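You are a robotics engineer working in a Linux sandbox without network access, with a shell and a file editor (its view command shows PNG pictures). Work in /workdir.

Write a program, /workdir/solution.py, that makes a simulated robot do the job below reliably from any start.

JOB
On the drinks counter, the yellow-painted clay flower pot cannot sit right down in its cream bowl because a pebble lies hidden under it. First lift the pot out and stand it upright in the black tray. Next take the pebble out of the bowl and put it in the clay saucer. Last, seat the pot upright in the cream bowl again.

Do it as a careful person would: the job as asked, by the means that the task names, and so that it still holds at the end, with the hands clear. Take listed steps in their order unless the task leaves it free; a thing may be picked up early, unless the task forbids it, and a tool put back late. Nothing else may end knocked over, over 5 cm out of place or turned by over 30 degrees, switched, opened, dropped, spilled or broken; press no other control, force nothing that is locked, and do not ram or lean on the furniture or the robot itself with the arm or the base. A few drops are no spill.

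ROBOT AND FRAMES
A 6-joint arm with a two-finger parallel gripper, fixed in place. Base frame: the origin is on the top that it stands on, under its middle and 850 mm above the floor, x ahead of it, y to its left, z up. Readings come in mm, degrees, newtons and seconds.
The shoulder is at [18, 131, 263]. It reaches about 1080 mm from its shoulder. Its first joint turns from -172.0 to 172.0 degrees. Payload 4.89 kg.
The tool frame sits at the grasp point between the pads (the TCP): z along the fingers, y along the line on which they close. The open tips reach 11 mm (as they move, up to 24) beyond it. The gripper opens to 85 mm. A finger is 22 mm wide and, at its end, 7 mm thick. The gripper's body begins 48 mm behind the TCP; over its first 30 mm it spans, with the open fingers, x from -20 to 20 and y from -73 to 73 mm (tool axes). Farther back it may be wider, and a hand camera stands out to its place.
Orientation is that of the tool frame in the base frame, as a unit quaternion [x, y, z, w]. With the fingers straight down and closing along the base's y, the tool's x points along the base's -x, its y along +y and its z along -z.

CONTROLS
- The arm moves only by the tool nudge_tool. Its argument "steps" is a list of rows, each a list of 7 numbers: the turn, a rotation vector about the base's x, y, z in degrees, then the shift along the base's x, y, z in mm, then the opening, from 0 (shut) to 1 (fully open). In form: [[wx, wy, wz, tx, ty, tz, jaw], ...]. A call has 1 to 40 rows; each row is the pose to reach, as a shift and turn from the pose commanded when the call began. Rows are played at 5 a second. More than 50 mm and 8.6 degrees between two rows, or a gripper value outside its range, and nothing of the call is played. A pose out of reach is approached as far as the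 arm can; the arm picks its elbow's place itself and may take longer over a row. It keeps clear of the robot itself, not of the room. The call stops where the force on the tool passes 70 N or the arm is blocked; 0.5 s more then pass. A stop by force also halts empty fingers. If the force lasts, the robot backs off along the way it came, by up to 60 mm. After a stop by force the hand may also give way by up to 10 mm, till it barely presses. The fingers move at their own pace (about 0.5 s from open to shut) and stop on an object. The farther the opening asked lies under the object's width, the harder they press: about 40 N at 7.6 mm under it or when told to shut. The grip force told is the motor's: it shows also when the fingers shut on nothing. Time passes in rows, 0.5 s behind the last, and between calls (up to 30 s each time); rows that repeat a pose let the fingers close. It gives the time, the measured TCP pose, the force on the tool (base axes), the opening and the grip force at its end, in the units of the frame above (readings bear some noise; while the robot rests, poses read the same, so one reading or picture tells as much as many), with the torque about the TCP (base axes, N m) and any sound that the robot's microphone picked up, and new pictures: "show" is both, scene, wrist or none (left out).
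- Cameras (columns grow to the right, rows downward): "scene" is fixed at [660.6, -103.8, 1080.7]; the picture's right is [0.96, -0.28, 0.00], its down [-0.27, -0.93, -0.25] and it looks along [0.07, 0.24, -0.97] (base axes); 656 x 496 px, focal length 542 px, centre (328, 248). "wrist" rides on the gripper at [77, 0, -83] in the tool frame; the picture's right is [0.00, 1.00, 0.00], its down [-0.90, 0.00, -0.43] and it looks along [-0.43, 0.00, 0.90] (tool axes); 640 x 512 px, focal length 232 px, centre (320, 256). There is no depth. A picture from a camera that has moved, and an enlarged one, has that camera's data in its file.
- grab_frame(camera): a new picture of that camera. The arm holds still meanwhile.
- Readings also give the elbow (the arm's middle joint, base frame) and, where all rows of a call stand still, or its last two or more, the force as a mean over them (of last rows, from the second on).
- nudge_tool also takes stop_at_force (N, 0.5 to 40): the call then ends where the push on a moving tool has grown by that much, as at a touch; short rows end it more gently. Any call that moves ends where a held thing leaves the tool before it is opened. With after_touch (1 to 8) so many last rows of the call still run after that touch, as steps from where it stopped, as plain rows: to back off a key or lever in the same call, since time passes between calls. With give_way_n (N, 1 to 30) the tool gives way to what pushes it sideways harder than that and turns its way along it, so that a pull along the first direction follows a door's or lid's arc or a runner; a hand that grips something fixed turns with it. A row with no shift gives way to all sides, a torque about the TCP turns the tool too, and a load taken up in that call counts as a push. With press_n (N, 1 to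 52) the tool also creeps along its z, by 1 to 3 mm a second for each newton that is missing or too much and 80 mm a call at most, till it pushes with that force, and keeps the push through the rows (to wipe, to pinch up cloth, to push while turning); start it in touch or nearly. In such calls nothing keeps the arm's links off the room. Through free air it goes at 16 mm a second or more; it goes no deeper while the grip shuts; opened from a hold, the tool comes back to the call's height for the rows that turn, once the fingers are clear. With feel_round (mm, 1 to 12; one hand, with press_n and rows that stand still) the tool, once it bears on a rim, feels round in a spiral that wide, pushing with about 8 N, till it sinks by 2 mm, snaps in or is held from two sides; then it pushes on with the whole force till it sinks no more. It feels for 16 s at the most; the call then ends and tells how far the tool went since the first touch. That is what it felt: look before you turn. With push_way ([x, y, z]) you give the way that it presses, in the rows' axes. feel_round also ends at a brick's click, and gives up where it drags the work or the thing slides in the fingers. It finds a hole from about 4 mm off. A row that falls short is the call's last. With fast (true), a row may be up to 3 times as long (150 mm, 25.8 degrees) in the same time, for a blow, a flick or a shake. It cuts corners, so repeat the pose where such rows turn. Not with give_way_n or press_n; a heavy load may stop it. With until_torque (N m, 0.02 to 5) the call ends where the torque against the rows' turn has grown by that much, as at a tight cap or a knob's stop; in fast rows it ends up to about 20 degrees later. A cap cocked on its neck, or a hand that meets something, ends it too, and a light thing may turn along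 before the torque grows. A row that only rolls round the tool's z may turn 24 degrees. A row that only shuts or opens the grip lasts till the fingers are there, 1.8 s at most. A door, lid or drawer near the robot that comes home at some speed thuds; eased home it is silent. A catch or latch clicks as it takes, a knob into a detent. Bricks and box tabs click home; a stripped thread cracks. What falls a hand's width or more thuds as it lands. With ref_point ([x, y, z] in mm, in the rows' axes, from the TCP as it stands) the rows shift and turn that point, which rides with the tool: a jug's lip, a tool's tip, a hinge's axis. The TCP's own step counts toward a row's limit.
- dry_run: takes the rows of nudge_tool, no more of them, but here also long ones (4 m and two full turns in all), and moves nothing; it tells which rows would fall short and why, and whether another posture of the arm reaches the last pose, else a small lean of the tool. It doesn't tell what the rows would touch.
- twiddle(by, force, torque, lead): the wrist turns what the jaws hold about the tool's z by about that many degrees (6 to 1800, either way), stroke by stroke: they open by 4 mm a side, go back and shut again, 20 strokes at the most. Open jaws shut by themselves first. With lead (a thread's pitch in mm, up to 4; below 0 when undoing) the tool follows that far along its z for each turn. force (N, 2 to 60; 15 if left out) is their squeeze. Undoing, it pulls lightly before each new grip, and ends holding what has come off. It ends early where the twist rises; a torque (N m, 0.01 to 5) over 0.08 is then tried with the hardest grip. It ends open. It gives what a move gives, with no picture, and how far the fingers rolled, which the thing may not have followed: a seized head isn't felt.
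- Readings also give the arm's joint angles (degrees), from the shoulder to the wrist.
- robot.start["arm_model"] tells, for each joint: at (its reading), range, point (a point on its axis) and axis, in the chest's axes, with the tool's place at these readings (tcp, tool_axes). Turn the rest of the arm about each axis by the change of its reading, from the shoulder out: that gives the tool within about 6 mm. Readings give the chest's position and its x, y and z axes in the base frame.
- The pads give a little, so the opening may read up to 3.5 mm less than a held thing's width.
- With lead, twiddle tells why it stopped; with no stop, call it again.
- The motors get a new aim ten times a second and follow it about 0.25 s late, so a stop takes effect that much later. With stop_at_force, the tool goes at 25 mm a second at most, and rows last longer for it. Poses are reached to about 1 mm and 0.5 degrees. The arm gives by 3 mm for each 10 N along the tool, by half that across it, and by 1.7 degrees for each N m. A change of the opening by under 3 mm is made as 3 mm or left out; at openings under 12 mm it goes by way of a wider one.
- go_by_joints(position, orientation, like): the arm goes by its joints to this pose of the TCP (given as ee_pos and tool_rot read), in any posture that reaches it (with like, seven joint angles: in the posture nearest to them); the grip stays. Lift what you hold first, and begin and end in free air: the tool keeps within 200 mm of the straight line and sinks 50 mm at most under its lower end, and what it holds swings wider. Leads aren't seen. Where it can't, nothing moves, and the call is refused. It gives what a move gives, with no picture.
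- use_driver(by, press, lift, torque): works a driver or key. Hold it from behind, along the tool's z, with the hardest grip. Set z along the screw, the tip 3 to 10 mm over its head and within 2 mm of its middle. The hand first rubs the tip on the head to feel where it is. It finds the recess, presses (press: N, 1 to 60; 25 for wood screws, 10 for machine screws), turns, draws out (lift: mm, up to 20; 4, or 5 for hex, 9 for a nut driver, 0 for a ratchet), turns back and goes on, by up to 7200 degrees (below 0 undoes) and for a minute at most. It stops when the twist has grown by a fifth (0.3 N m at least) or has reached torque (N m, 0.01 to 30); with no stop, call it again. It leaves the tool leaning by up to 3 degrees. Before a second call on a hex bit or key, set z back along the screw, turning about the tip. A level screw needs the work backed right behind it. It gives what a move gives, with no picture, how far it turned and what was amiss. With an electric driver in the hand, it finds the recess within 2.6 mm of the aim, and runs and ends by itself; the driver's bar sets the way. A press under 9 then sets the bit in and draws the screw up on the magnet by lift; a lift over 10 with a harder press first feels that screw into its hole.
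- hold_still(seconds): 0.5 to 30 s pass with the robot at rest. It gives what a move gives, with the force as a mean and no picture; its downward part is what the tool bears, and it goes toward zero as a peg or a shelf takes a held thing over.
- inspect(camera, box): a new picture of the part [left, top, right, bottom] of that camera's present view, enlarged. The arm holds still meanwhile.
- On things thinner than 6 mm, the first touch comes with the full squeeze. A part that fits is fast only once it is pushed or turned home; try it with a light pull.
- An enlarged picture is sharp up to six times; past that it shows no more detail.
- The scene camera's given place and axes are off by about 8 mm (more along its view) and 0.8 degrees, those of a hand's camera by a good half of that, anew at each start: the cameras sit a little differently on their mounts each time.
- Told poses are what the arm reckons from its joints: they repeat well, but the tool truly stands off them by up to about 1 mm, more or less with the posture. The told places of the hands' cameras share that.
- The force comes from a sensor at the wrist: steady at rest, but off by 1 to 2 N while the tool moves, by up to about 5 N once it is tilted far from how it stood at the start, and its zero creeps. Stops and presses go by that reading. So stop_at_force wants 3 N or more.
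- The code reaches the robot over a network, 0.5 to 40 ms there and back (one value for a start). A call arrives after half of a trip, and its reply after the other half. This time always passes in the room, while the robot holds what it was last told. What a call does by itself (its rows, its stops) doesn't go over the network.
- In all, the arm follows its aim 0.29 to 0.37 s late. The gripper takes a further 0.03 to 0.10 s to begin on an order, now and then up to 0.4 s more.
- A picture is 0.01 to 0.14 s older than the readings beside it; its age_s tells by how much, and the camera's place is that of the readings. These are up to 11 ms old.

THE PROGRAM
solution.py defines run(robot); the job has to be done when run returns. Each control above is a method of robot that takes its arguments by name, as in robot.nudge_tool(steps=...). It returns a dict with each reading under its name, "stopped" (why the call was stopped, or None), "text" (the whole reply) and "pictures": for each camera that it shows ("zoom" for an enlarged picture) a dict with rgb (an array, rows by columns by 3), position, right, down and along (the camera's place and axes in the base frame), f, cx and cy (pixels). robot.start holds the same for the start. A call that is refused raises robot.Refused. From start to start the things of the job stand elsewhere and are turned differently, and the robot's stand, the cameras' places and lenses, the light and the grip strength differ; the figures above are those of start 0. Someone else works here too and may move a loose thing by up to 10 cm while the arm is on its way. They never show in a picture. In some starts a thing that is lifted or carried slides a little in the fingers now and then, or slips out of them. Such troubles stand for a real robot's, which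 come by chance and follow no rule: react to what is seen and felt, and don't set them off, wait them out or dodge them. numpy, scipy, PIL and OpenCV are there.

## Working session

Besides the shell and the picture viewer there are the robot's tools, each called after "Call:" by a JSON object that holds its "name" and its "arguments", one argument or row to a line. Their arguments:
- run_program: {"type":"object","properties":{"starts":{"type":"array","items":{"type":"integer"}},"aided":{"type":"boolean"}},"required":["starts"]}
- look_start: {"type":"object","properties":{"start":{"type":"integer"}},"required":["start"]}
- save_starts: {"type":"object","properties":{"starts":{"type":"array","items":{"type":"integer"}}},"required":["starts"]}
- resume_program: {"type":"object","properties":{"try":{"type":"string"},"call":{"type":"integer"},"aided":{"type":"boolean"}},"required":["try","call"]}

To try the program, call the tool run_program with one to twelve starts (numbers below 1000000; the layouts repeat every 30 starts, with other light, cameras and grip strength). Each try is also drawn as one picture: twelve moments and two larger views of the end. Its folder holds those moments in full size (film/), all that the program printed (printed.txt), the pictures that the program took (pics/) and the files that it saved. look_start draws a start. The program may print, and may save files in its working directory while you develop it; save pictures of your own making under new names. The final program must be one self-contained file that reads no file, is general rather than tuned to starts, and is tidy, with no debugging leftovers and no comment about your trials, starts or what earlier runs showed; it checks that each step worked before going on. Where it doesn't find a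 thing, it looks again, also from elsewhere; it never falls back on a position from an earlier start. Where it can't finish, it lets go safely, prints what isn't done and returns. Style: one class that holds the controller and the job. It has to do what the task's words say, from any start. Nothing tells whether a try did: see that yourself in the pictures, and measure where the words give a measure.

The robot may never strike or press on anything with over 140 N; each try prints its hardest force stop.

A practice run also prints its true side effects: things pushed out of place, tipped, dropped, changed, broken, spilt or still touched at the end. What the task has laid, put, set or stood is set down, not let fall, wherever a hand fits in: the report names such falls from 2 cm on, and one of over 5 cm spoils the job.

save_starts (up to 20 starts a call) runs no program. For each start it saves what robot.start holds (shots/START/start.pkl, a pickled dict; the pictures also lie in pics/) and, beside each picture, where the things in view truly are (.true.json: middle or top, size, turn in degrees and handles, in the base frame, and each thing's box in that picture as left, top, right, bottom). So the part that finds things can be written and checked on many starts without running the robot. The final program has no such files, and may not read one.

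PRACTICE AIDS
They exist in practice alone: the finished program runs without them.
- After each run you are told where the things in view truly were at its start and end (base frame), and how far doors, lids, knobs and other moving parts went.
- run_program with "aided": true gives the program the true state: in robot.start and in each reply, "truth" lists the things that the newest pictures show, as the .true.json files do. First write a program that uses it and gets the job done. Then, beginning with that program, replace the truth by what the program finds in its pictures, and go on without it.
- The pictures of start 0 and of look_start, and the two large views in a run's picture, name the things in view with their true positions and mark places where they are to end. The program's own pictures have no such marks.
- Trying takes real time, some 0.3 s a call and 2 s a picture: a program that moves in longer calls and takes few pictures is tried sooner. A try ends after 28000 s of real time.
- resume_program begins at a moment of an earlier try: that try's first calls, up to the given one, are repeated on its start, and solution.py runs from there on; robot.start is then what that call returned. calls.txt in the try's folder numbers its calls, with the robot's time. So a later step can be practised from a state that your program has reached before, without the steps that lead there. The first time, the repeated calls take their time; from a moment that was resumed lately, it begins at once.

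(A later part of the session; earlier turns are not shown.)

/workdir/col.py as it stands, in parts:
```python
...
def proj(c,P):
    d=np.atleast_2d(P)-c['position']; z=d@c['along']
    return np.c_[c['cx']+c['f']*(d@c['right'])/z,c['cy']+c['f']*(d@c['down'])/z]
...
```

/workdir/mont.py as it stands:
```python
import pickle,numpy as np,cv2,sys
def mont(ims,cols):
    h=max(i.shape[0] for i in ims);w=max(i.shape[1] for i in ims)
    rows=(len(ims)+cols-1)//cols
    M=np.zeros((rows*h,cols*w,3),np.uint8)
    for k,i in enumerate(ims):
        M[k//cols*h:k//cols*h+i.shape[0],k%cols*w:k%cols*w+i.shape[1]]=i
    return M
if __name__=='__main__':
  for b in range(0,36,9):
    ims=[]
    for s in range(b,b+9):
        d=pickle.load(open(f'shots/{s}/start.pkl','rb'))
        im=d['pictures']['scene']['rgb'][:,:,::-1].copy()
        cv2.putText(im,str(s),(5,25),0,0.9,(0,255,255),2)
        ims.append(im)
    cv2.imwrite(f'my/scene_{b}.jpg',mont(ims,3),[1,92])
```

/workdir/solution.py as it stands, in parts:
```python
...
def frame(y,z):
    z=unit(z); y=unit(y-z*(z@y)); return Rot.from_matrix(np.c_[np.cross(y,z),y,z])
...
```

View /workdir/my/a.jpg

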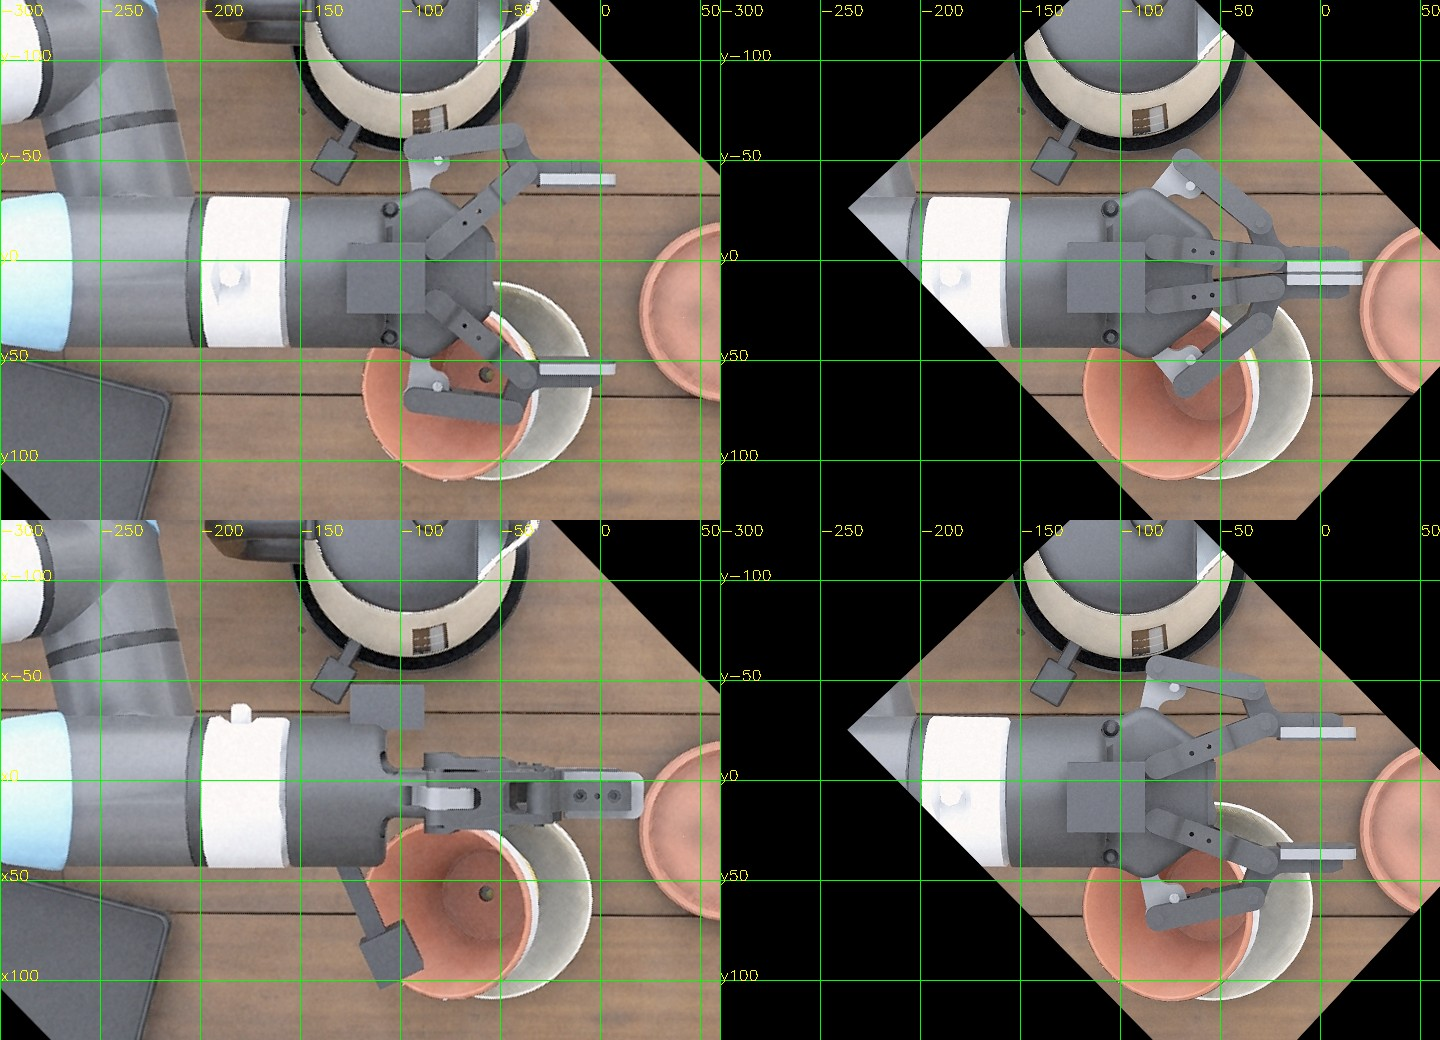

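```bash
cd /workdir
mkdir -p src; cat > src/p0.py <<'E'
"""Stand the flower pot in the tray, put the pebble in the saucer, seat the pot in its bowl.

Lengths are in mm, in the base frame. A pose is a pair: position and rotation matrix.
The scene camera tells roughly where things are; the wrist camera measures them just
before each grip and each set-down, and again afterwards to check the step.
"""
import itertools

import cv2
import numpy as np
from scipy.optimize import least_squares
from scipy.spatial import cKDTree
from scipy.spatial.transform import Rotation

UP = np.array([0.0, 0.0, 1.0])
COUNTER = 30.0          # height of the counter top
FULL_GAP = 85.0
POT_RADIUS, POT_HEIGHT, POT_FOOT = 60.0, 107.0, 38.0
BOWL_RADIUS, BOWL_TOP, BOWL_FLOOR = 71.0, COUNTER + 60, COUNTER + 4
SAUCER_RADIUS, SAUCER_TOP, SAUCER_FLOOR = 66.0, COUNTER + 20, COUNTER + 7
TRAY_HALF, TRAY_TOP, TRAY_FLOOR = (110.0, 70.0), COUNTER + 25, COUNTER + 3
PEBBLE_HALF = np.array([31.5, 20.5, 11.5])


def unit(v):
    v = np.asarray(v, float)
    return v / np.maximum(np.linalg.norm(v, axis=-1, keepdims=True), 1e-9)


def flat(v):
    return np.asarray(v, float) * [1, 1, 0]


def norm(v):
    return np.linalg.norm(v, axis=-1)


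def ramp(x, zero, one):
    return np.clip((x - zero) / (one - zero), 0, 1)


def turn(vector):
    """Rotation matrix of a rotation vector in degrees."""
    return Rotation.from_rotvec(vector, degrees=True).as_matrix()


def turn_between(start, end):
    """Rotation vector in degrees that takes one orientation to another."""
    return Rotation.from_matrix(end @ start.T).as_rotvec(degrees=True)


def angle(a, b):
    return np.degrees(np.arccos(np.clip(unit(a) @ unit(b), -1, 1)))


def swing(a, b):
    """The shortest rotation that takes direction a to direction b."""
    return turn(unit(np.cross(a, b)) * angle(a, b))


def ring(radius, z=0.0, count=48):
    """Points round a level circle, or an ellipse if two radii are given."""
    t = np.arange(count) * 2 * np.pi / count
    return np.c_[np.c_[np.cos(t), np.sin(t)] * radius, np.full(count, z)]


def rectangle(half, z=0.0):
    """Points round a level rectangle, leaving out its rounded corners."""
    a, b = half
    s, t = np.linspace(-0.85, 0.85, 14), np.linspace(-0.75, 0.75, 10)
    points = [(a, b * k) for k in t] + [(-a * k, b) for k in s]
    points += [(-x, -y) for x, y in points]
    return np.c_[points, np.full(len(points), z)]


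def place(pose, points):
    return pose[0] + np.asarray(points, float) @ pose[1].T


def compose(outer, inner):
    return place(outer, inner[0]), outer[1] @ inner[1]


def invert(pose):
    return -pose[0] @ pose[1], pose[1].T


def shifted(pose, by):
    return pose[0] + by, pose[1]


# Each thing in its own frame, whose origin is the middle of its rim (the pebble's: its middle).
# outline: curves whose outermost points make its silhouette; colour: the class found just
# inside that; core: the class in its middle; edge: the picture channel that drops across it.
SHAPES = {
    "pot": dict(outline=[ring(POT_RADIUS)], colour="clay", core="hollow", edge="clay_edge",
                size=POT_RADIUS),
    "saucer": dict(outline=[ring(SAUCER_RADIUS), ring(57, COUNTER - SAUCER_TOP)], colour="clay",
                   core="shallow", edge="clay_edge", size=SAUCER_RADIUS),
    "bowl": dict(outline=[ring(BOWL_RADIUS), ring(60, -30)], colour="cream", core="cream",
                 edge="cream_edge", size=BOWL_RADIUS),
    "tray": dict(outline=[rectangle(TRAY_HALF), rectangle((104, 64), COUNTER - TRAY_TOP)],
                 colour="black", core="black", edge="cold_edge", size=90.0),
}
POT_BODY = np.vstack([ring(POT_RADIUS, 0, 24), ring(POT_RADIUS - 2, -24, 24),
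                      ring(47, -65, 24), ring(POT_FOOT, -POT_HEIGHT, 24)])


class Setback(Exception):
    """A step did not go as planned; the job looks again and repeats it."""


class Job:
E
cat > src/p2.py <<'E'

    # ---------------------------------------------------------------- pictures

    def make_view(self, camera, picture):
        """A picture with its colour classes, camera data and the part not hidden by the robot."""
        view = dict(camera=camera, position=np.array(picture["position"], float),
                    axes=np.array([picture["right"], picture["down"], picture["along"]]).T,
                    f=picture["f"], centre=np.array([picture["cx"], picture["cy"]]) - 0.5,
                    mount=self.pose[1] if camera == "wrist" else np.eye(3), tool=self.pose)
        view["open"] = np.ones(picture["rgb"].shape[:2], np.uint8)
        if camera == "wrist":
            for part in self.finger_parts():
                self.hide(view, place(self.pose, part), 3)
        else:
            for centre, radius in zip(*self.arm_spheres(self.pose)[:2]):
                self.hide(view, centre + ring(radius + 15, 0, 12))

        rgb = cv2.GaussianBlur(picture["rgb"].astype(np.float32), (0, 0), 1.0)
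        r, g, b = np.log(rgb + 6).transpose(2, 0, 1)
        red, warm = r + b - 2 * g, r - b
        usable = (view["open"] > 0) & (rgb.max(axis=2) < 245)
        plain = usable & (np.abs(red - np.median(red[usable & (red < 0.2)])) < 0.09)
        brown = rgb[..., 0] - rgb[..., 2]
        wood = plain & (brown >= np.percentile(brown[plain], 88))
        red = red - np.median(red[wood])
        warm, light = warm - np.median(warm[wood]), g - np.median(g[wood])

        clay = ramp(red, 0.07, 0.14) * ramp(red, 0.75, 0.55) * ramp(warm, -0.35, -0.2)
        hollow = ramp(red - 0.25 * light, 0.2, 0.3)
        view.update(
            red=red, warm=warm, light=light,
            clay=clay, hollow=clay * hollow, shallow=clay * (1 - hollow),
            black=ramp(warm, -0.36, -0.46) * ramp(light, 0.3, 0.1),
            cream=ramp(warm, -0.15, -0.28) * ramp(light, -0.05, 0.2) * ramp(red, 0.12, 0.06),
            clay_edge=np.clip(red, 0, 0.22) / 0.22 * ramp(warm, -0.5, -0.3),
            cold_edge=ramp(warm, -0.15, -0.6),
            cream_edge=np.clip(light - warm, 0, 1.3) / 1.1)
        return view

    def camera_pose(self, view, errors=None):
        """Where the camera truly is, given the errors of its mounting."""
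        error = (errors or self.camera_errors)[view["camera"]]
        return (view["position"] + view["mount"] @ error[:3],
                turn(view["mount"] @ error[3:]) @ view["axes"])

    def project(self, view, points, errors=None):
        position, axes = self.camera_pose(view, errors)
        local = (points - position.astype(points.dtype)) @ axes.astype(points.dtype)
        scale = view["f"] / np.maximum(local[..., 2:], 1)
        return local[..., :2] * scale + view["centre"].astype(points.dtype)

    def hide(self, view, points, margin=0):
        """Mark what lies behind the hull of these points as not seen."""
        pixels = np.clip(self.project(view, points), -9000, 9000)
        hull = cv2.convexHull(np.round(pixels).astype(np.int32))
        cv2.fillConvexPoly(view["open"], hull, 0)
        if margin:
            cv2.polylines(view["open"], [hull], True, 0, 2 * margin)

    def without_pot(self, view):
        """The same view with the pot counted as hiding what is behind it."""
        view = dict(view, open=view["open"].copy())
        if "pot" in self.things:
            self.hide(view, place(self.things["pot"], POT_BODY * [1.05, 1.05, 1.02]), 2)
        return view

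    @staticmethod
    def sample(view, channel, pixels):
        """A channel's values at an array (rows x columns x 2) of pixels; 0 off the picture."""
        pixels = np.clip(pixels, -9000, 9000).astype(np.float32)
        image = view[channel].astype(np.float32, copy=False)
        return np.vstack([cv2.remap(image, pixels[k:k + 30000], None, cv2.INTER_LINEAR)
                          for k in range(0, len(pixels), 30000)])

    # ---------------------------------------------------------------- finding and measuring

    def search(self, name, view, centres, rotations, margin):
        """Try a thing's outline at all these poses; the best few, by the evidence of colours."""
        shape = SHAPES[name]
        outline = shape["outline"][0][::2]
        outward = unit(flat(np.cross(np.roll(outline, -1, 0) - np.roll(outline, 1, 0), UP)))
        points = np.vstack([outline - margin * outward, outline + 1.3 * margin * outward,
                            outline * 0.55])
        centres = np.asarray(centres, np.float32)
        scores = []
        for rotation in rotations:
            pixels = self.project(view, centres[:, None] + (points @ rotation.T).astype(np.float32))
            seen = np.split(self.sample(view, "open", pixels), 3, axis=1)
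            inner, outer, _ = np.split(self.sample(view, shape["colour"], pixels), 3, axis=1)
            core = np.split(self.sample(view, shape["core"], pixels), 3, axis=1)[2]
            rim = seen[0] * seen[1] * (2 * inner * (1 - outer) - 1)
            scores.append((rim - 1.5 * seen[2] * (1 - core)).mean(axis=1))
        best, which = np.max(scores, axis=0), np.argmax(scores, axis=0)
        found = []
        while len(found) < 3 and best.max() > 0.05:
            k = best.argmax()
            found.append((float(best[k]), (centres[k].astype(float), rotations[which[k]])))
            best[norm(centres - centres[k]) < 50] = -1
        return found

    def find_edges(self, name, view, pose, reach):
        """Look across the predicted silhouette, up to reach mm either way, for the true one.

        Gives the outline's points, their image normals, the edge pixels and how many
        points were in sight.
        """
        shape = SHAPES[name]
        curves = np.array(shape["outline"])
        pixels = self.project(view, place(pose, curves))
        tangent = np.roll(pixels[0], -1, 0) - np.roll(pixels[0], 1, 0)
        normal = unit(tangent[:, ::-1] * [1, -1])
        normal *= np.sign(np.sum(normal * (pixels[0] - pixels[0].mean(axis=0))))
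        index = np.arange(len(normal))
        outermost = np.argmax((pixels * normal).sum(axis=2), axis=0)
        points, pixels = curves[outermost, index], pixels[outermost, index]

        distance = norm(pose[0] - view["position"])
        width = max(reach * view["f"] / distance, 2.5)
        offsets = np.arange(-width - 2, width + 2.01, 0.5)
        lines = pixels[:, None] + offsets[:, None] * normal[:, None]
        profile = self.sample(view, shape["edge"], lines)
        clear = self.sample(view, "open", lines) > 0.99
        drop = (profile[:, :-8] - profile[:, 8:]) * (clear[:, :-8] & clear[:, 8:])
        offsets = offsets[4:-4]
        peak = np.argmax(drop * (1 - 0.3 * (offsets / width) ** 2), axis=1)
        height = drop[index, peak]
        weight = np.maximum(drop - 0.6 * height[:, None], 0)
        weight *= np.abs(offsets - offsets[peak, None]) <= 2.5
        shift = weight @ offsets / np.maximum(weight.sum(axis=1), 1e-6)
        middle = len(offsets) // 2 + 4
        in_sight = clear[:, middle - 5:middle + 6].all(axis=1)
        good = in_sight & (height > 0.25)
        edges = pixels + shift[:, None] * normal
        return points[good], normal[good], edges[good], int(in_sight.sum())

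    def fit(self, name, views, guess, freedom, reaches=(14, 8, 4, 3), calibrate=False):
        """Fit a thing's pose to its silhouettes, and with calibrate the cameras' errors too.

        freedom: how far the pose may be from the guess (x, y, z, then tilts and turn about
        its own axes). Gives the pose, the cameras' errors, and for the poorest view the
        share of the outline that was in sight and the share of that which agreed.
        """
        spread = np.r_[freedom, [3, 3, 3, 0.3, 0.3, 0.3, 6, 6, 8, 0.5, 0.5, 0.5] if calibrate else []]
        spread = np.maximum(spread, 1e-3)

        def unpack(x):
            x = x * spread
            errors = dict(wrist=x[6:12], scene=x[12:]) if calibrate else self.camera_errors
            return (guess[0] + x[:3], guess[1] @ turn(x[3:6])), errors

        def misses(x):
            pose, errors = unpack(x)
            return [((self.project(view, place(pose, points), errors) - edges) * normal).sum(axis=1)
                    for view, (points, normal, edges, _) in zip(views, matches)]

        def residuals(x):
            miss = np.concatenate(misses(x))
            return np.r_[np.sign(miss) * softness * np.sqrt(np.log1p((miss / softness) ** 2)), x]

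        x = np.zeros(len(spread))
        for reach in reaches:
            pose, errors = unpack(x)
            matches = [self.find_edges(name, self.corrected(view, errors), pose, reach)
                       for view in views]
            softness = max(1.0, reach / 4)
            x = least_squares(residuals, x, max_nfev=25).x
        seen, agreed = [], []
        pose, errors = unpack(x)
        for view, miss, match in zip(views, misses(x), matches):
            tolerance = max(1.3, 2.5 * view["f"] / norm(pose[0] - view["position"]))
            seen.append(match[3] / len(SHAPES[name]["outline"][0]))
            agreed.append(np.sum(np.abs(miss) < tolerance) / max(match[3], 1))
        return pose, errors, min(seen), min(agreed)
E
python3 - <<'E'
import re
s=open('/workdir/src/p2.py').read()
s=s.replace("def find_edges(self, name, view, pose, reach):","def find_edges(self, name, view, pose, reach, errors):")
s=s.replace("pixels = self.project(view, place(pose, curves))","pixels = self.project(view, place(pose, curves), errors)")
s=s.replace("""[self.find_edges(name, self.corrected(view, errors), pose, reach)
                       for view in views]""","[self.find_edges(name, view, pose, reach, errors) for view in views]")
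open('/workdir/src/p2.py','w').write(s)
E
cat > src/p1.py <<'E'
    """The controller and the job."""

    def __init__(self, robot):
        self.robot = robot
        self.things = {}            # name -> pose, as last measured
        self.camera_errors = dict(wrist=np.zeros(6), scene=np.zeros(6))
        self.calibrated = False
        self.holding = None
        self.jaw = 1.0
        self.clutter = np.zeros((0, 3))
        self.note(robot.start)
        self.read_arm_model(robot.start)

    # ---------------------------------------------------------------- moving

    def note(self, reply):
        """Keep the readings of a reply."""
        if "ee_pos" in reply:
            self.pose = (np.array(reply["ee_pos"], float),
                         Rotation.from_quat(reply["tool_rot"]).as_matrix())
            self.gap = reply["finger_gap"]
            self.force = np.array(reply["contact_force"], float)
        return reply
E
cat > src/p3.py <<'E'

    # ---------------------------------------------------------------- the arm's shape

    def read_arm_model(self, start):
        """Link lengths and joint ranges, from the arm's model."""
        model = start["arm_model"]
        point, axis = np.array(model["point"]), np.array(model["axis"])
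        side = axis[1]
        self.shoulder = np.array(start["chest position"]) + point[0]
        self.upper_arm = norm(np.cross(point[3] - point[1], side))
        self.forearm = norm(np.cross(point[4] - point[3], side))
        self.wrist_side = (point[5] - point[0]) @ side
        self.forearm_side = (point[4] - point[0]) @ side
        self.wrist_ahead = abs((point[6] - point[5]) @ axis[5])
        self.hand_length = (np.array(model["tcp"]) - point[5]) @ axis[6]
        self.ranges = np.array(model["range"])[[0, 1, 3, 4, 5, 6]]

    def arm_spheres(self, pose):
        """Spheres that cover the hand and arm at a tool pose (or arrays of poses), and joints.

        Gives centres, radii and the six joint angles; an elbow angle under zero tells by
        how many mm the pose is out of reach.
        """
        position, rotation = pose
        x, z = rotation[..., 0], rotation[..., 2]
        wrist = position - self.hand_length * z
        offset = wrist - self.shoulder
        aside = np.clip(self.wrist_side / norm(flat(offset)), -1, 1)
        pan = np.arctan2(offset[..., 1], offset[..., 0]) - np.arcsin(aside)
        ahead = np.stack([np.cos(pan), np.sin(pan), 0 * pan], axis=-1)
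        side = np.cross(UP, ahead)
        link = unit(np.cross(z, side))
        knuckle = wrist - self.wrist_ahead * link

        def dot(a, b):
            return (a * b).sum(axis=-1)

        out, up = dot(knuckle - self.shoulder, ahead), knuckle[..., 2] - self.shoulder[2]
        a, b, span = self.upper_arm, self.forearm, np.hypot(out, up)
        bend = np.arccos(np.clip((span ** 2 - a * a - b * b) / (2 * a * b), -1, 1))
        lift = np.arctan2(out, up) - np.arctan2(b * np.sin(bend), a + b * np.cos(bend))
        joints = np.degrees(np.stack([
            pan, lift, bend, lift + bend + np.arctan2(link[..., 2], dot(link, ahead)),
            np.arccos(np.clip(dot(z, side), -1, 1)),
            np.arctan2(-dot(np.cross(link, x), z), -dot(link, x))], axis=-1))
        joints[..., 2] -= np.maximum(span - a - b, 0)

        elbow = (self.shoulder + self.forearm_side * side
                 + a * (np.sin(lift)[..., None] * ahead + np.cos(lift)[..., None] * UP))
        forearm_end = knuckle - (self.wrist_side - self.forearm_side) * side
        spheres = [(position + rotation @ np.array(centre, float), radius) for centre, radius in (
            ((0, 42, -50), 22), ((0, -42, -50), 22), ((0, 45, -82), 26), ((0, -45, -82), 26),
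            ((0, 0, -85), 32), ((80, 0, -101), 24), ((-44, 0, -103), 24))]
        for first, last, radius, count in (
                (position - 135 * z, wrist - 25 * z, 42, 5),
                (wrist, knuckle - 15 * link, 44, 4),
                (knuckle, forearm_end - 22 * side, 44, 5),
                (forearm_end, elbow, 44, 10)):
            spheres += [(first + k * (last - first), radius) for k in np.linspace(0, 1, count)]
        return (np.stack([centre for centre, _ in spheres], axis=-2),
                np.array([radius for _, radius in spheres], float), joints)

    @staticmethod
    def tip_length(gap):
        """How far the finger tips reach beyond the TCP at this opening."""
        return 24 - 13 * (gap / FULL_GAP) ** 3

    def finger_parts(self):
        """Corners of blocks that cover the fingers and palm, in the tool frame."""
        half, tip = self.gap / 2, self.tip_length(self.gap)
        blocks = [[(12, half - 1, tip + 1), (12, half + 13, tip), (12, half - 1, tip - 40),
                   (14, half + 20, tip - 40)],
                  [(19, half - 2, tip - 38), (14, half + 32, tip - 45), (20, 5, -78), (20, 73, -78)],
                  [(20, 0, -48), (20, 30, -48), (26, 0, -80), (26, 45, -80)]]
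        return [[(sx * x, sy * y, z) for x, y, z in block for sx in (-1, 1)]
                for block in blocks for sy in (-1, 1)]
E
: > src/p4.py
cat > build.py <<'E'
import sys
s=''.join(open(f'src/p{k}.py').read() for k in ['0','1','2','3','4'])
open('core.py','w').write(s)
if len(sys.argv)>1 and sys.argv[1]=='dev': s+='\n\n'+open('dbg.py').read()
if len(sys.argv)>1: open('solution.py','w').write(s)
E
python3 build.py; cat > t1.py <<'E'
import pickle,json,time,types,numpy as np,cv2
from core import *
from mont import mont
np.set_printoptions(precision=1,suppress=True,linewidth=200)
def job(s):
    d=pickle.load(open(f'shots/{s}/start.pkl','rb'))
    J=Job(types.SimpleNamespace(start=d))
    T={t['name'].split()[-1]:t for t in json.load(open(f'shots/{s}/pics/000_scene.true.json'))['things']}
    return J,d,T
def grid(z,step):
    x,y=np.meshgrid(np.arange(100,1250,step),np.arange(-900,500,step)); return np.c_[x.ravel(),y.ravel(),np.full(x.size,z)]
if __name__=='__main__':
  for s in range(0,40):
    J,d,T=job(s); t=time.time()
    v=J.make_view('scene',d['pictures']['scene'])
    q=J.arm_spheres(J.pose)[2]; dq=np.abs(q-np.array(d['joint angles'])[[0,1,3,4,5,6]]).max()
    out=[]
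    for n,z,rots in (('pot',150,[np.eye(3)]),('saucer',50,[np.eye(3)]),('tray',55,[turn([0,0,a]) for a in range(0,180,10)])):
        f=J.search(n,v,grid(z,8),rots,9)
        if not f: out.append(n+' none'); continue
        p,e,se,ag=J.fit(n,[v],f[0][1],[20,20,8,10,10,0] if n=='pot' else [20,20,3,0,0,15*(n=='tray')])
        out.append(f"{n} {[round(a[0],2) for a in f]} e{norm(flat(p[0]-T[n]['centre'])):.0f} {se:.2f} {ag:.2f}")
    print(s,f'{dq:.1f}',' | '.join(out),f'{time.time()-t:.1f}s')
E
python3 t1.py
```

```text
0 0.1 pot [0.98] e20 1.00 1.00 | saucer [0.99] e12 1.00 0.60 | tray [1.0, 0.16] e7 1.00 1.00 1.8s
1 0.0 pot [0.8] e19 1.00 1.00 | saucer [0.97] e6 1.00 0.56 | tray [0.94, 0.23, 0.14] e11 1.00 1.00 1.8s
2 0.0 pot [1.0] e33 1.00 1.00 | saucer [1.0] e28 1.00 0.94 | tray [1.0] e13 1.00 1.00 1.9s
3 0.1 pot [0.93, 0.08] e20 1.00 1.00 | saucer [1.0, 0.08] e14 1.00 0.58 | tray [0.93, 0.32, 0.26] e7 1.00 1.00 1.8s
4 0.1 pot [0.95] e25 1.00 1.00 | saucer [1.0] e13 1.00 0.71 | tray [1.0] e17 1.00 1.00 1.7s
5 0.1 pot [0.94] e8 1.00 1.00 | saucer [0.95, 0.08] e22 1.00 0.60 | tray [1.0, 0.06] e28 1.00 1.00 1.8s
6 0.1 pot [0.98] e19 1.00 1.00 | saucer [1.0, 0.06] e6 1.00 0.50 | tray [0.73, 0.21, 0.12] e6 0.79 1.00 1.9s
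7 0.2 pot [0.73] e18 0.71 0.97 | saucer [0.98] e3 1.00 0.50 | tray [1.0, 0.22, 0.18] e6 1.00 1.00 1.9s
8 0.1 pot [0.94] e5 1.00 1.00 | saucer [0.96] e27 1.00 0.62 | tray [0.91] e24 1.00 0.96 1.7s
9 0.1 pot [0.93] e23 1.00 1.00 | saucer [0.84] e9 1.00 0.73 | tray [0.96, 0.42, 0.32] e7 0.96 1.00 1.9s
10 0.1 pot [0.78] e8 1.00 0.96 | saucer [0.22] e27 1.00 0.40 | tray [0.91, 0.2] e25 1.00 1.00 1.9s
11 0.1 pot [0.84] e17 1.00 1.00 | saucer [1.0] e6 1.00 0.88 | tray [1.0, 0.14, 0.08] e5 1.00 1.00 1.8s
12 0.1 pot [0.74] e28 1.00 0.94 | saucer [0.47] e12 1.00 0.50 | tray [1.0] e19 1.00 1.00 1.9s
13 0.0 pot [0.83, 0.07] e35 1.00 0.98 | saucer [0.99, 0.06, 0.06] e21 1.00 0.58 | tray [0.92, 0.25, 0.12] e23 1.00 1.00 1.8s
14 0.1 pot [0.91] e39 1.00 1.00 | saucer [0.94] e34 1.00 0.60 | tray [0.92, 0.29, 0.22] e29 1.00 1.00 1.9s
15 0.1 pot [0.72] e14 1.00 1.00 | saucer [0.98] e2 1.00 0.46 | tray [0.79, 0.37, 0.15] e14 0.77 1.00 1.9s
16 0.1 pot [1.0] e12 1.00 1.00 | saucer [1.0] e7 1.00 0.71 | tray [0.9, 0.12, 0.08] e17 1.00 1.00 1.8s
17 0.0 pot [0.77] e25 1.00 1.00 | saucer [0.99] e11 1.00 0.46 | tray [1.0, 0.15, 0.13] e11 1.00 1.00 1.9s
18 0.1 pot [0.96] e25 1.00 1.00 | saucer [1.0] e11 1.00 0.98 | tray [0.81, 0.06, 0.06] e9 1.00 1.00 1.9s
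19 0.1 pot [1.0] e13 1.00 1.00 | saucer [0.64] e14 1.00 0.60 | tray [0.96, 0.31] e11 1.00 1.00 1.9s
20 0.0 pot [0.86] e10 1.00 1.00 | saucer [0.97] e16 1.00 0.48 | tray [0.8, 0.25, 0.16] e21 0.79 1.00 1.9s
21 0.1 pot [0.98] e22 1.00 1.00 | saucer [1.0] e9 1.00 0.58 | tray [0.96] e16 1.00 1.00 1.9s
22 0.1 pot [0.93, 0.1] e27 1.00 0.92 | saucer [0.99] e18 1.00 0.50 | tray [0.96, 0.17, 0.17] e12 1.00 1.00 1.8s
23 0.1 pot [1.0, 0.16, 0.08] e19 1.00 1.00 | saucer [0.97] e4 1.00 0.65 | tray [1.0, 0.12, 0.11] e2 1.00 1.00 1.8s
24 0.1 pot [1.0] e14 1.00 1.00 | saucer [0.99] e3 1.00 0.69 | tray [0.94, 0.13, 0.08] e13 1.00 1.00 1.8s
25 0.1 pot [1.0] e33 1.00 1.00 | saucer [1.0] e36 1.00 0.60 | tray [0.95, 0.21] e22 1.00 1.00 1.8s
26 0.1 pot [0.8] e21 1.00 1.00 | saucer [0.96] e15 1.00 0.62 | tray [0.99, 0.12, 0.08] e10 1.00 0.98 1.8s
27 0.1 pot [0.89, 0.05] e6 1.00 1.00 | saucer [0.98] e13 1.00 0.77 | tray [0.97, 0.17] e16 1.00 1.00 1.8s
28 0.1 pot [0.95, 0.13] e24 1.00 0.98 | saucer [1.0] e9 1.00 1.00 | tray [0.77, 0.09, 0.08] e8 1.00 0.88 1.7s
29 0.1 pot [0.82] e33 1.00 1.00 | saucer [0.66] e21 1.00 0.58 | tray [0.67, 0.14, 0.12] e12 0.67 1.00 1.8s
30 0.0 pot [0.97, 0.12] e22 1.00 0.96 | saucer [0.76, 0.12] e11 1.00 0.62 | tray [0.83, 0.19] e18 1.00 1.00 1.8s
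31 0.0 pot [1.0] e26 1.00 1.00 | saucer [0.98] e22 1.00 0.73 | tray [0.84, 0.17, 0.06] e9 1.00 1.00 1.8s
32 0.1 pot [1.0] e34 1.00 1.00 | saucer [0.99] e21 1.00 0.81 | tray [0.62, 0.17, 0.08] e19 0.65 1.00 1.7s
33 0.1 pot [0.87] e10 1.00 0.96 | saucer [0.88] e21 1.00 0.62 | tray [1.0, 0.21, 0.15] e12 1.00 1.00 1.7s
34 0.1 pot [0.9] e16 1.00 0.96 | saucer [0.99] e9 1.00 0.52 | tray [0.99, 0.15, 0.12] e7 1.00 1.00 1.7s
35 0.1 pot [0.81] e27 1.00 1.00 | saucer [0.93] e16 1.00 0.50 | tray [1.0, 0.18, 0.11] e7 1.00 1.00 1.7s
36 0.0 pot [0.99] e28 1.00 1.00 | saucer [1.0] e17 1.00 0.58 | tray [0.89, 0.21, 0.21] e4 1.00 1.00 1.8s
37 0.1 pot [1.0] e8 1.00 1.00 | saucer [1.0] e15 1.00 0.50 | tray [1.0] e14 1.00 1.00 1.7s
38 0.0 pot [1.0] e21 1.00 1.00 | saucer [1.0] e13 1.00 0.75 | tray [0.96, 0.17, 0.13] e14 1.00 1.00 1.7s
39 0.1 pot [0.85] e10 1.00 0.98 | saucer [0.98] e3 1.00 0.73 | tray [0.95, 0.19, 0.13] e11 1.00 1.00 1.8s
```

```bash
cd /workdir; cat > t2.py <<'E'
from t1 import *
ims=[]
for s in (10,12,6,17,29):
    J,d,T=job(s); v=J.make_view('scene',d['pictures']['scene'])
    f=J.search('saucer',v,grid(50,8),[np.eye(3)],9); p,*_=J.fit('saucer',[v],f[0][1],[20,20,3,0,0,0])
    g=np.arange(-100,100,.625); x,y=np.meshgrid(g,g); uv=J.project(v,p[0]+np.dstack([x,y,0*x])).astype(np.float32)
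    a=cv2.remap(d['pictures']['scene']['rgb'][:,:,::-1],uv,None,2)
    b=cv2.applyColorMap((np.clip((J.sample(v,'red',uv)+.1)/.4,0,1)*255).astype(np.uint8),cv2.COLORMAP_TURBO)
    for im in (a,b): cv2.circle(im,(160,160),int(66/.625),(255,255,255),1)
    ims+=[np.vstack([a,b])]
cv2.imwrite('my/a.jpg',mont(ims,5))
E
python3 t2.py
```

```text
(no output)
```

View /workdir/my/a.jpg

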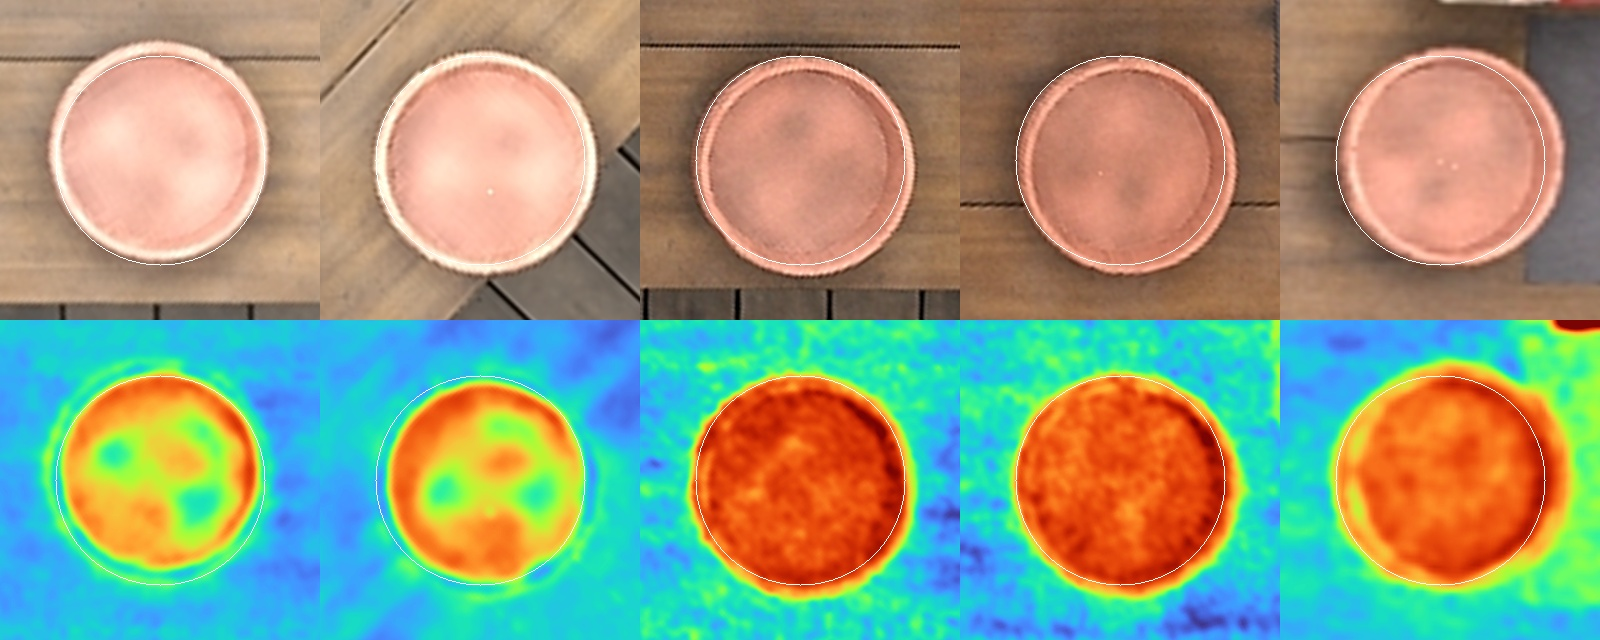

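```bash
cd /workdir; python3 - <<'E'
s=open('src/p0.py').read()
s=s.replace("SAUCER_RADIUS, SAUCER_TOP, SAUCER_FLOOR = 66.0,","SAUCER_RADIUS, SAUCER_TOP, SAUCER_FLOOR = 68.0,")
s=s.replace('core="shallow", edge="clay_edge"','core="shallow", edge="saucer_edge"')
open('src/p0.py','w').write(s)
s=open('src/p2.py').read()
s=s.replace("""        red = red - np.median(red[wood])
""","""        clipped_pink = ramp(rgb[..., 0], 238, 252) * ramp(rgb[..., 0] - rgb[..., 1], 8, 25)
        red = red - np.median(red[wood]) + 0.12 * clipped_pink
""")
s=s.replace("""            cold_edge=""","""            saucer_edge=2 * np.clip(red, 0, 0.2) + np.clip(light, -0.3, 0.7),
            cold_edge=""")
s=s.replace("""        spread = np.r_[freedom, [3, 3, 3, 0.3, 0.3, 0.3, 6, 6, 8, 0.5, 0.5, 0.5] if calibrate else []]
        spread = np.maximum(spread, 1e-3)
""","""        mounting = [3, 3, 3, 0.3, 0.3, 0.3, 6, 6, 8, 0.5, 0.5, 0.5] if calibrate else []
        spread = np.maximum(np.r_[freedom, mounting, 0.5], 1e-3)      # last: blur of edges, px
""")
s=s.replace("scene=x[12:])","scene=x[12:18])")
s=s.replace("""normal).sum(axis=1)
                    for view,""","""normal).sum(axis=1)
                    + x[-1] * spread[-1] for view,""")
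open('src/p2.py','w').write(s)
E
python3 build.py; python3 t1.py | awk -F'|' '{print $2}' | tr '\n' ';' | cut -c1-1800
cat > t3.py <<'E'
from t1 import *
# counter frame: origin kettle base centre, x along the counter
def frame(s):
    J,d,T=job(s%30)
    yaw=np.radians(T['bowl']['yaw']+90); R=turn([0,0,np.degrees(yaw)])
    for k in (s%30,s%30+30):
      for cam in ('scene','wrist'):
        try: W={t['name']:t for t in json.load(open(f'shots/{k}/pics/000_{cam}.true.json'))['things']}
        except: continue
        for n,off in (('kettle base',[0,0]),('kettle',[-31,0]),('kettle lid',[-4,-1]),('kettle switch',[-56,96])):
            if n in W: return np.r_[W[n]['centre'][:2],0]-R@np.r_[off,0],R
if __name__=='__main__':
  g=np.mgrid[-500:700:10,-250:450:10,45:420:10].reshape(3,-1).T.astype(np.float32)
  free=np.zeros(len(g)); tot=np.zeros(len(g))
  for s in range(40):
    F=frame(s)
    if F is None: print('no',s); continue
    J,d,T=job(s); v=J.make_view('scene',d['pictures']['scene'])
    v['bare']=((v['warm']>-0.36)&(v['red']<0.1)&(v['light']-1.5*v['warm']<0.55)).astype(np.float32)
    uv=J.project(v,place(F,g).astype(np.float32))[:,None]
    o=J.sample(v,'open',uv)[:,0]; free+=o*J.sample(v,'bare',uv)[:,0]; tot+=o
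  occ=(free/np.maximum(tot,1)<0.2)&(tot>8)
  np.save('my/truth_clutter.npy',g[occ])
  H=np.zeros((120,70))
  for p in g[occ]: i,j=int((p[0]+500)/10),int((p[1]+250)/10); H[i,j]=max(H[i,j],p[2])
  im=cv2.resize(cv2.applyColorMap((H.T[::-1]/420*255).astype(np.uint8),cv2.COLORMAP_TURBO),None,fx=8,fy=8,interpolation=0)
  for s in range(30):
    F=frame(s)
    if F is None: continue
    J,d,T=job(s)
    for n,c in (('saucer',(255,255,255)),('bowl',(0,255,255)),('tray',(0,0,0))):
        p=place(invert(F),T[n]['centre']); cv2.circle(im,(int((p[0]+500)*.8),int((450-p[1])*.8)),4,c,-1)
  cv2.imwrite('my/a.jpg',im)
E
python3 t3.py
```

```text
 saucer [0.99] e11 1.00 1.00 ; saucer [1.0] e12 1.00 1.00 ; saucer [1.0] e22 1.00 1.00 ; saucer [1.0, 0.07] e15 1.00 1.00 ; saucer [1.0] e12 1.00 1.00 ; saucer [1.0, 0.05] e19 1.00 1.00 ; saucer [1.0, 0.05] e5 1.00 1.00 ; saucer [0.99] e5 1.00 1.00 ; saucer [0.42] e26 1.00 1.00 ; saucer [0.94] e8 1.00 1.00 ; saucer [0.77] e23 1.00 1.00 ; saucer [0.81] e3 1.00 1.00 ; saucer [0.61] e14 1.00 1.00 ; saucer [1.0, 0.07, 0.06] e24 1.00 1.00 ; saucer [0.98] e31 1.00 1.00 ; saucer [0.98] e11 1.00 1.00 ; saucer [0.98] e9 1.00 1.00 ; saucer [1.0] e12 1.00 1.00 ; saucer [1.0] e10 1.00 1.00 ; saucer [0.54] e6 1.00 1.00 ; saucer [1.0] e20 1.00 1.00 ; saucer [1.0] e11 1.00 1.00 ; saucer [1.0] e15 1.00 1.00 ; saucer [1.0] e2 1.00 1.00 ; saucer [1.0] e7 1.00 1.00 ; saucer [0.95] e30 1.00 1.00 ; saucer [0.99] e12 1.00 1.00 ; saucer [0.96] e12 1.00 1.00 ; saucer [1.0] e8 1.00 1.00 ; saucer [0.65] e12 1.00 1.00 ; saucer [0.4, 0.08] e15 1.00 1.00 ; saucer [0.96] e16 1.00 1.00 ; saucer [0.99] e19 1.00 1.00 ; saucer [0.58] e20 1.00 1.00 ; saucer [1.0] e5 1.00 1.00 ; saucer [0.95] e10 1.00 1.00 ; saucer [1.0] e13 1.00 1.00 ; saucer [1.0] e13 1.00 1.00 ; saucer [1.0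] e11 1.00 1.00 ; saucer [1.0] e7 1.00 1.00 ;
no 0
no 11
no 13
no 17
no 21
no 22
no 27
no 28
no 30
```

View /workdir/my/a.jpg

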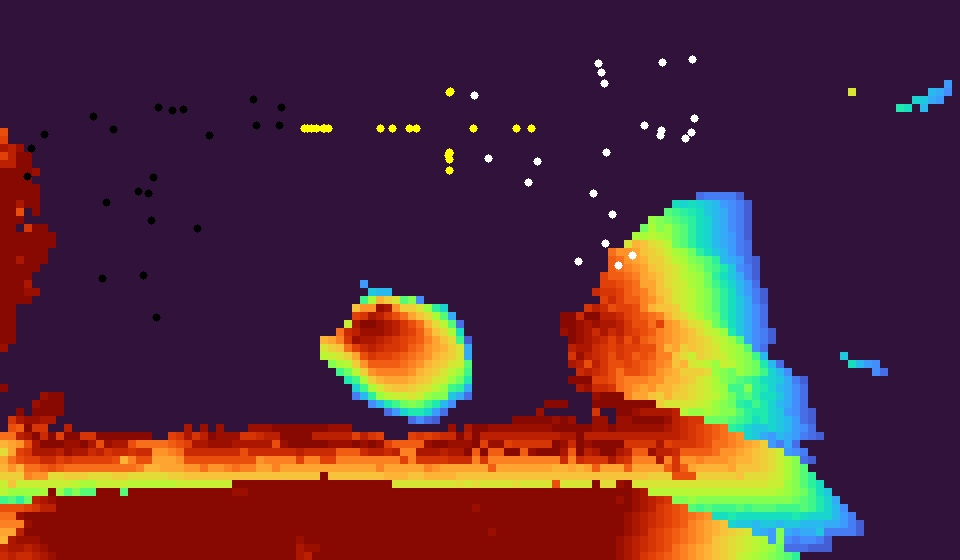

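```bash
cd /workdir; cat > t4.py <<'E'
from t3 import *
K={0:(808,-210),11:(808,-210),13:(808,-210),17:(808,-210),21:(808,-210),22:(808,-160),27:(858,-210),28:(758,-160)}
def fr(s):
    F=frame(s)
    return F if F is not None else (np.r_[K[s%30],0.],np.eye(3))
def kettle():
    P=[ring(80-20*(z-50)/195,z,36) for z in range(50,246,15)]+[ring(40,250,24),ring(10,268,6)+[13,0,0],ring(89,50,36)]
    P+=[np.array([[x,y,z] for x in range(-141,-50,10) for y in (-12,12) for z in (232,)]),np.array([[-141,y,z] for y in (-12,12) for z in range(80,232,10)]),np.array([[78,0,242],[70,12,242],[70,-12,242]]),ring(14,75,6)+[-56,96,0]]
    return np.vstack(P)
if __name__=='__main__':
 for s in range(30):
    J,d,T=job(s); F=fr(s)
    sau=np.array(T['saucer']['centre'],float); bowl=np.array(T['bowl']['centre'],float); tray=np.array(T['tray']['centre'],float)
    kt=cKDTree(place(F,kettle()))
    ot=cKDTree(np.vstack([flat(bowl)+ring(72,91),flat(tray)+[0,0,140]+POT_BODY]))
    out=unit(flat(sau-J.shoulder)); az0=np.degrees(np.arctan2(out[1],out[0]))
    C=list(itertools.product(range(0,56,2),range(-80,41,5),(0,6,12,18,24)))
    C=np.array(C,float)
    R=Rotation.from_euler('ZY',np.c_[az0+C[:,1],180-C[:,0]],degrees=True).as_matrix()@np.diag([-1.,-1,1])
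    P=flat(sau)-C[:,2:]*out+[0,0,66]
    c,r,q=J.arm_spheres((P,R))
    dk=(kt.query(c)[0]-r).min(1); do=np.minimum((ot.query(c)[0]-r).min(1),(c[...,2]-r-30).min(1))
    ok=(q[:,2]>14)&(np.abs(q[:,5])<170)
    sc=np.minimum(np.minimum(dk,do),40)-0.6*C[:,2]-0.15*C[:,0]-1000*~ok
    k=sc.argmax()
    print(s,'rad %.0f'%norm(flat(sau-J.shoulder)),place(invert(F),sau)[:2],'lean,az,off',C[k],'kettle %.0f other %.0f'%(dk[k],do[k]),q[k],ok[k])
E
python3 t4.py
```

```text
0 rad 1057 [306. 291.] lean,az,off [46.  5.  0.] kettle 18 other 13 [ -5.3  89.3  16.2 150.6  79.5 169.7] True
1 rad 1031 [326. 281.] lean,az,off [ 36. -20.   0.] kettle 77 other 52 [   1.3   86.4   16.2  137.7   98.5 -168.2] True
2 rad 1039 [305.5 292.7] lean,az,off [ 40. -20.   0.] kettle 68 other 52 [ -39.6   88.1   15.   142.1   99.4 -168.6] True
3 rad 1018 [248. 371.] lean,az,off [28.  5.  0.] kettle 88 other 58 [  2.8  83.2  18.4 128.9  83.4 167.5] True
4 rad 860 [111. 252.] lean,az,off [  2. -80.   0.] kettle 44 other 64 [  -5.6   64.1   47.1  111.8   91.9 -108.4] True
5 rad 955 [257. 146.] lean,az,off [ 32. -65.   0.] kettle 42 other 56 [  -2.    80.8   22.   118.1  118.4 -120. ] True
6 rad 1013 [256. 346.] lean,az,off [26.  5.  0.] kettle 80 other 52 [ -1.4  83.1  17.6 126.1  83.9 167.3] True
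7 rad 1013 [265. 182.] lean,az,off [ 40. -40.   0.] kettle 43 other 52 [  -3.8   87.1   15.9  136.6  113.2 -149.3] True
8 rad 1006 [258. 260.] lean,az,off [ 26. -25.   0.] kettle 63 other 59 [  -2.8   84.7   14.1  123.6   98.4 -162.5] True
9 rad 992 [242. 208.] lean,az,off [ 28. -40.   0.] kettle 37 other 36 [  -1.1   82.8   18.4  124.4  106.1 -147.2] True
10 rad 899 [ 93. 331.] lean,az,off [  0. -80.   0.] kettle 95 other 64 [  -0.8   72.7   29.4  102.    90.  -108.6] True
11 rad 1055 [304. 290.] lean,az,off [40.  5.  6.] kettle 24 other 30 [ -5.1  88.   15.1 142.2  80.7 168.8] True
12 rad 1038 [365.7 375.5] lean,az,off [ 40. -20.   0.] kettle 171 other 52 [ -43.4   87.7   15.8  142.5   99.4 -168.6] True
13 rad 949 [200. 157.] lean,az,off [ 30. -70.   0.] kettle 40 other 57 [  -4.5   82.1   17.6  111.5  117.8 -114.2] True
14 rad 1047 [326.9 287.5] lean,az,off [36.  5.  6.] kettle 41 other 54 [-49.7  86.6  15.7 137.5  81.6 168.3] True
15 rad 908 [161. 222.] lean,az,off [  8. -80.   0.] kettle 41 other 64 [  -5.7   74.    27.5  103.8   97.7 -106.6] True
16 rad 1023 [357.1 276.5] lean,az,off [30.  5.  0.] kettle 63 other 57 [-52.9  83.4  19.  131.7  82.9 167.6] True
17 rad 943 [195. 245.] lean,az,off [  8. -40.   0.] kettle 48 other 64 [  -4.9   80.3   15.7  102.7   94.3 -147.3] True
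18 rad 1059 [252. 359.] lean,az,off [42.  5.  6.] kettle 64 other 41 [ -1.5  89.1  14.1 144.3  80.3 169.1] True
19 rad 1045 [368.4 301.9] lean,az,off [38.  5.  0.] kettle 40 other 39 [-46.2  87.2  15.7 140.   81.2 168.5] True
20 rad 975 [223. 123.] lean,az,off [ 48. -60.   0.] kettle 41 other 39 [  -3.7   86.1   20.3  134.4  130.7 -129.2] True
21 rad 946 [186. 363.] lean,az,off [  8. -35.   0.] kettle 136 other 64 [   2.1   80.8   14.7  102.6   93.7 -152.4] True
22 rad 938 [189. 195.] lean,az,off [ 20. -75.   0.] kettle 46 other 61 [  -1.3   81.8   14.2  102.6  108.9 -109.5] True
23 rad 921 [172. 248.] lean,az,off [  2. -75.   0.] kettle 49 other 42 [  -5.5   79.7   15.1   95.5   91.8 -112.9] True
24 rad 1038 [364.2 285. ] lean,az,off [ 40. -20.   0.] kettle 78 other 46 [ -42.9   87.7   15.8  142.6   99.4 -168.6] True
25 rad 1018 [328.1 371.9] lean,az,off [28.  5.  0.] kettle 96 other 58 [-41.7  83.   18.8 129.1  83.4 167.5] True
26 rad 1024 [273. 118.] lean,az,off [ 50. -40.   6.] kettle 7 other 11 [  -6.1   89.6   17.1  149.5  118.8 -152.5] True
27 rad 1023 [224. 245.] lean,az,off [ 34. -25.   0.] kettle 46 other 55 [  -2.9   85.8   16.2  134.3  101.1 -163.1] True
28 rad 931 [231. 223.] lean,az,off [  4. -45.   0.] kettle 45 other 64 [  -3.8   80.4   14.4   97.9   92.4 -142.7] True
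29 rad 1041 [291. 131.] lean,az,off [ 48. -40.  24.] kettle 15 other 18 [  -5.5   88.7   17.7  147.2  117.8 -151.7] True
```

```bash
cd /workdir
cat > t5.py <<'E'
from t4 import *
def pic(f):
    c=json.load(open(f+'.json')); c={k:np.array(v) for k,v in c.items()}; c['rgb']=cv2.imread(f+'.png')[:,:,::-1]; return c
from col import proj
ims=[]
def side(c,K,lab):
    # vertical plane through the kettle axis, square to the line of sight
    d=unit(flat(K-c['position'])); u=np.cross(d,UP)
    ss,zz=np.meshgrid(np.arange(-170,170,.75),np.arange(310,-20,-.75))
    uv=proj(c,(K+ss[...,None]*u+zz[...,None]*UP).reshape(-1,3)).reshape(*ss.shape,2).astype(np.float32)
    im=cv2.remap(np.ascontiguousarray(c['rgb'][:,:,::-1]),uv,None,1)
    P=K+kettle(); r=P-c['position']; t=((K-c['position'])@d)/(r@d); Q=c['position']+r*t[:,None]-K
    for q in Q: cv2.circle(im,(int((q@u+170)/.75),int((310-q[2])/.75)),1,(0,255,0),-1)
    return im
K9=np.array([808,-160,0.])
for f in ('runs/004_start9/pics/005_wrist','runs/005_start9/pics/025_wrist','runs/004_start9/pics/002_wrist'): ims.append(side(pic(f),K9,''))
for s in (6,23,7,3):
    J,d,T=job(s); c=d['pictures']['wrist']; ims.append(side(c,fr(s)[0],''))
c=pickle.load(open('runs/006_start9/out.pkl','rb'))[4][1]; ims.append(side(c,K9,''))
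cv2.imwrite('my/a.jpg',mont(ims,4),[1,90])
E
python3 t5.py
```

```text
(no output)
```

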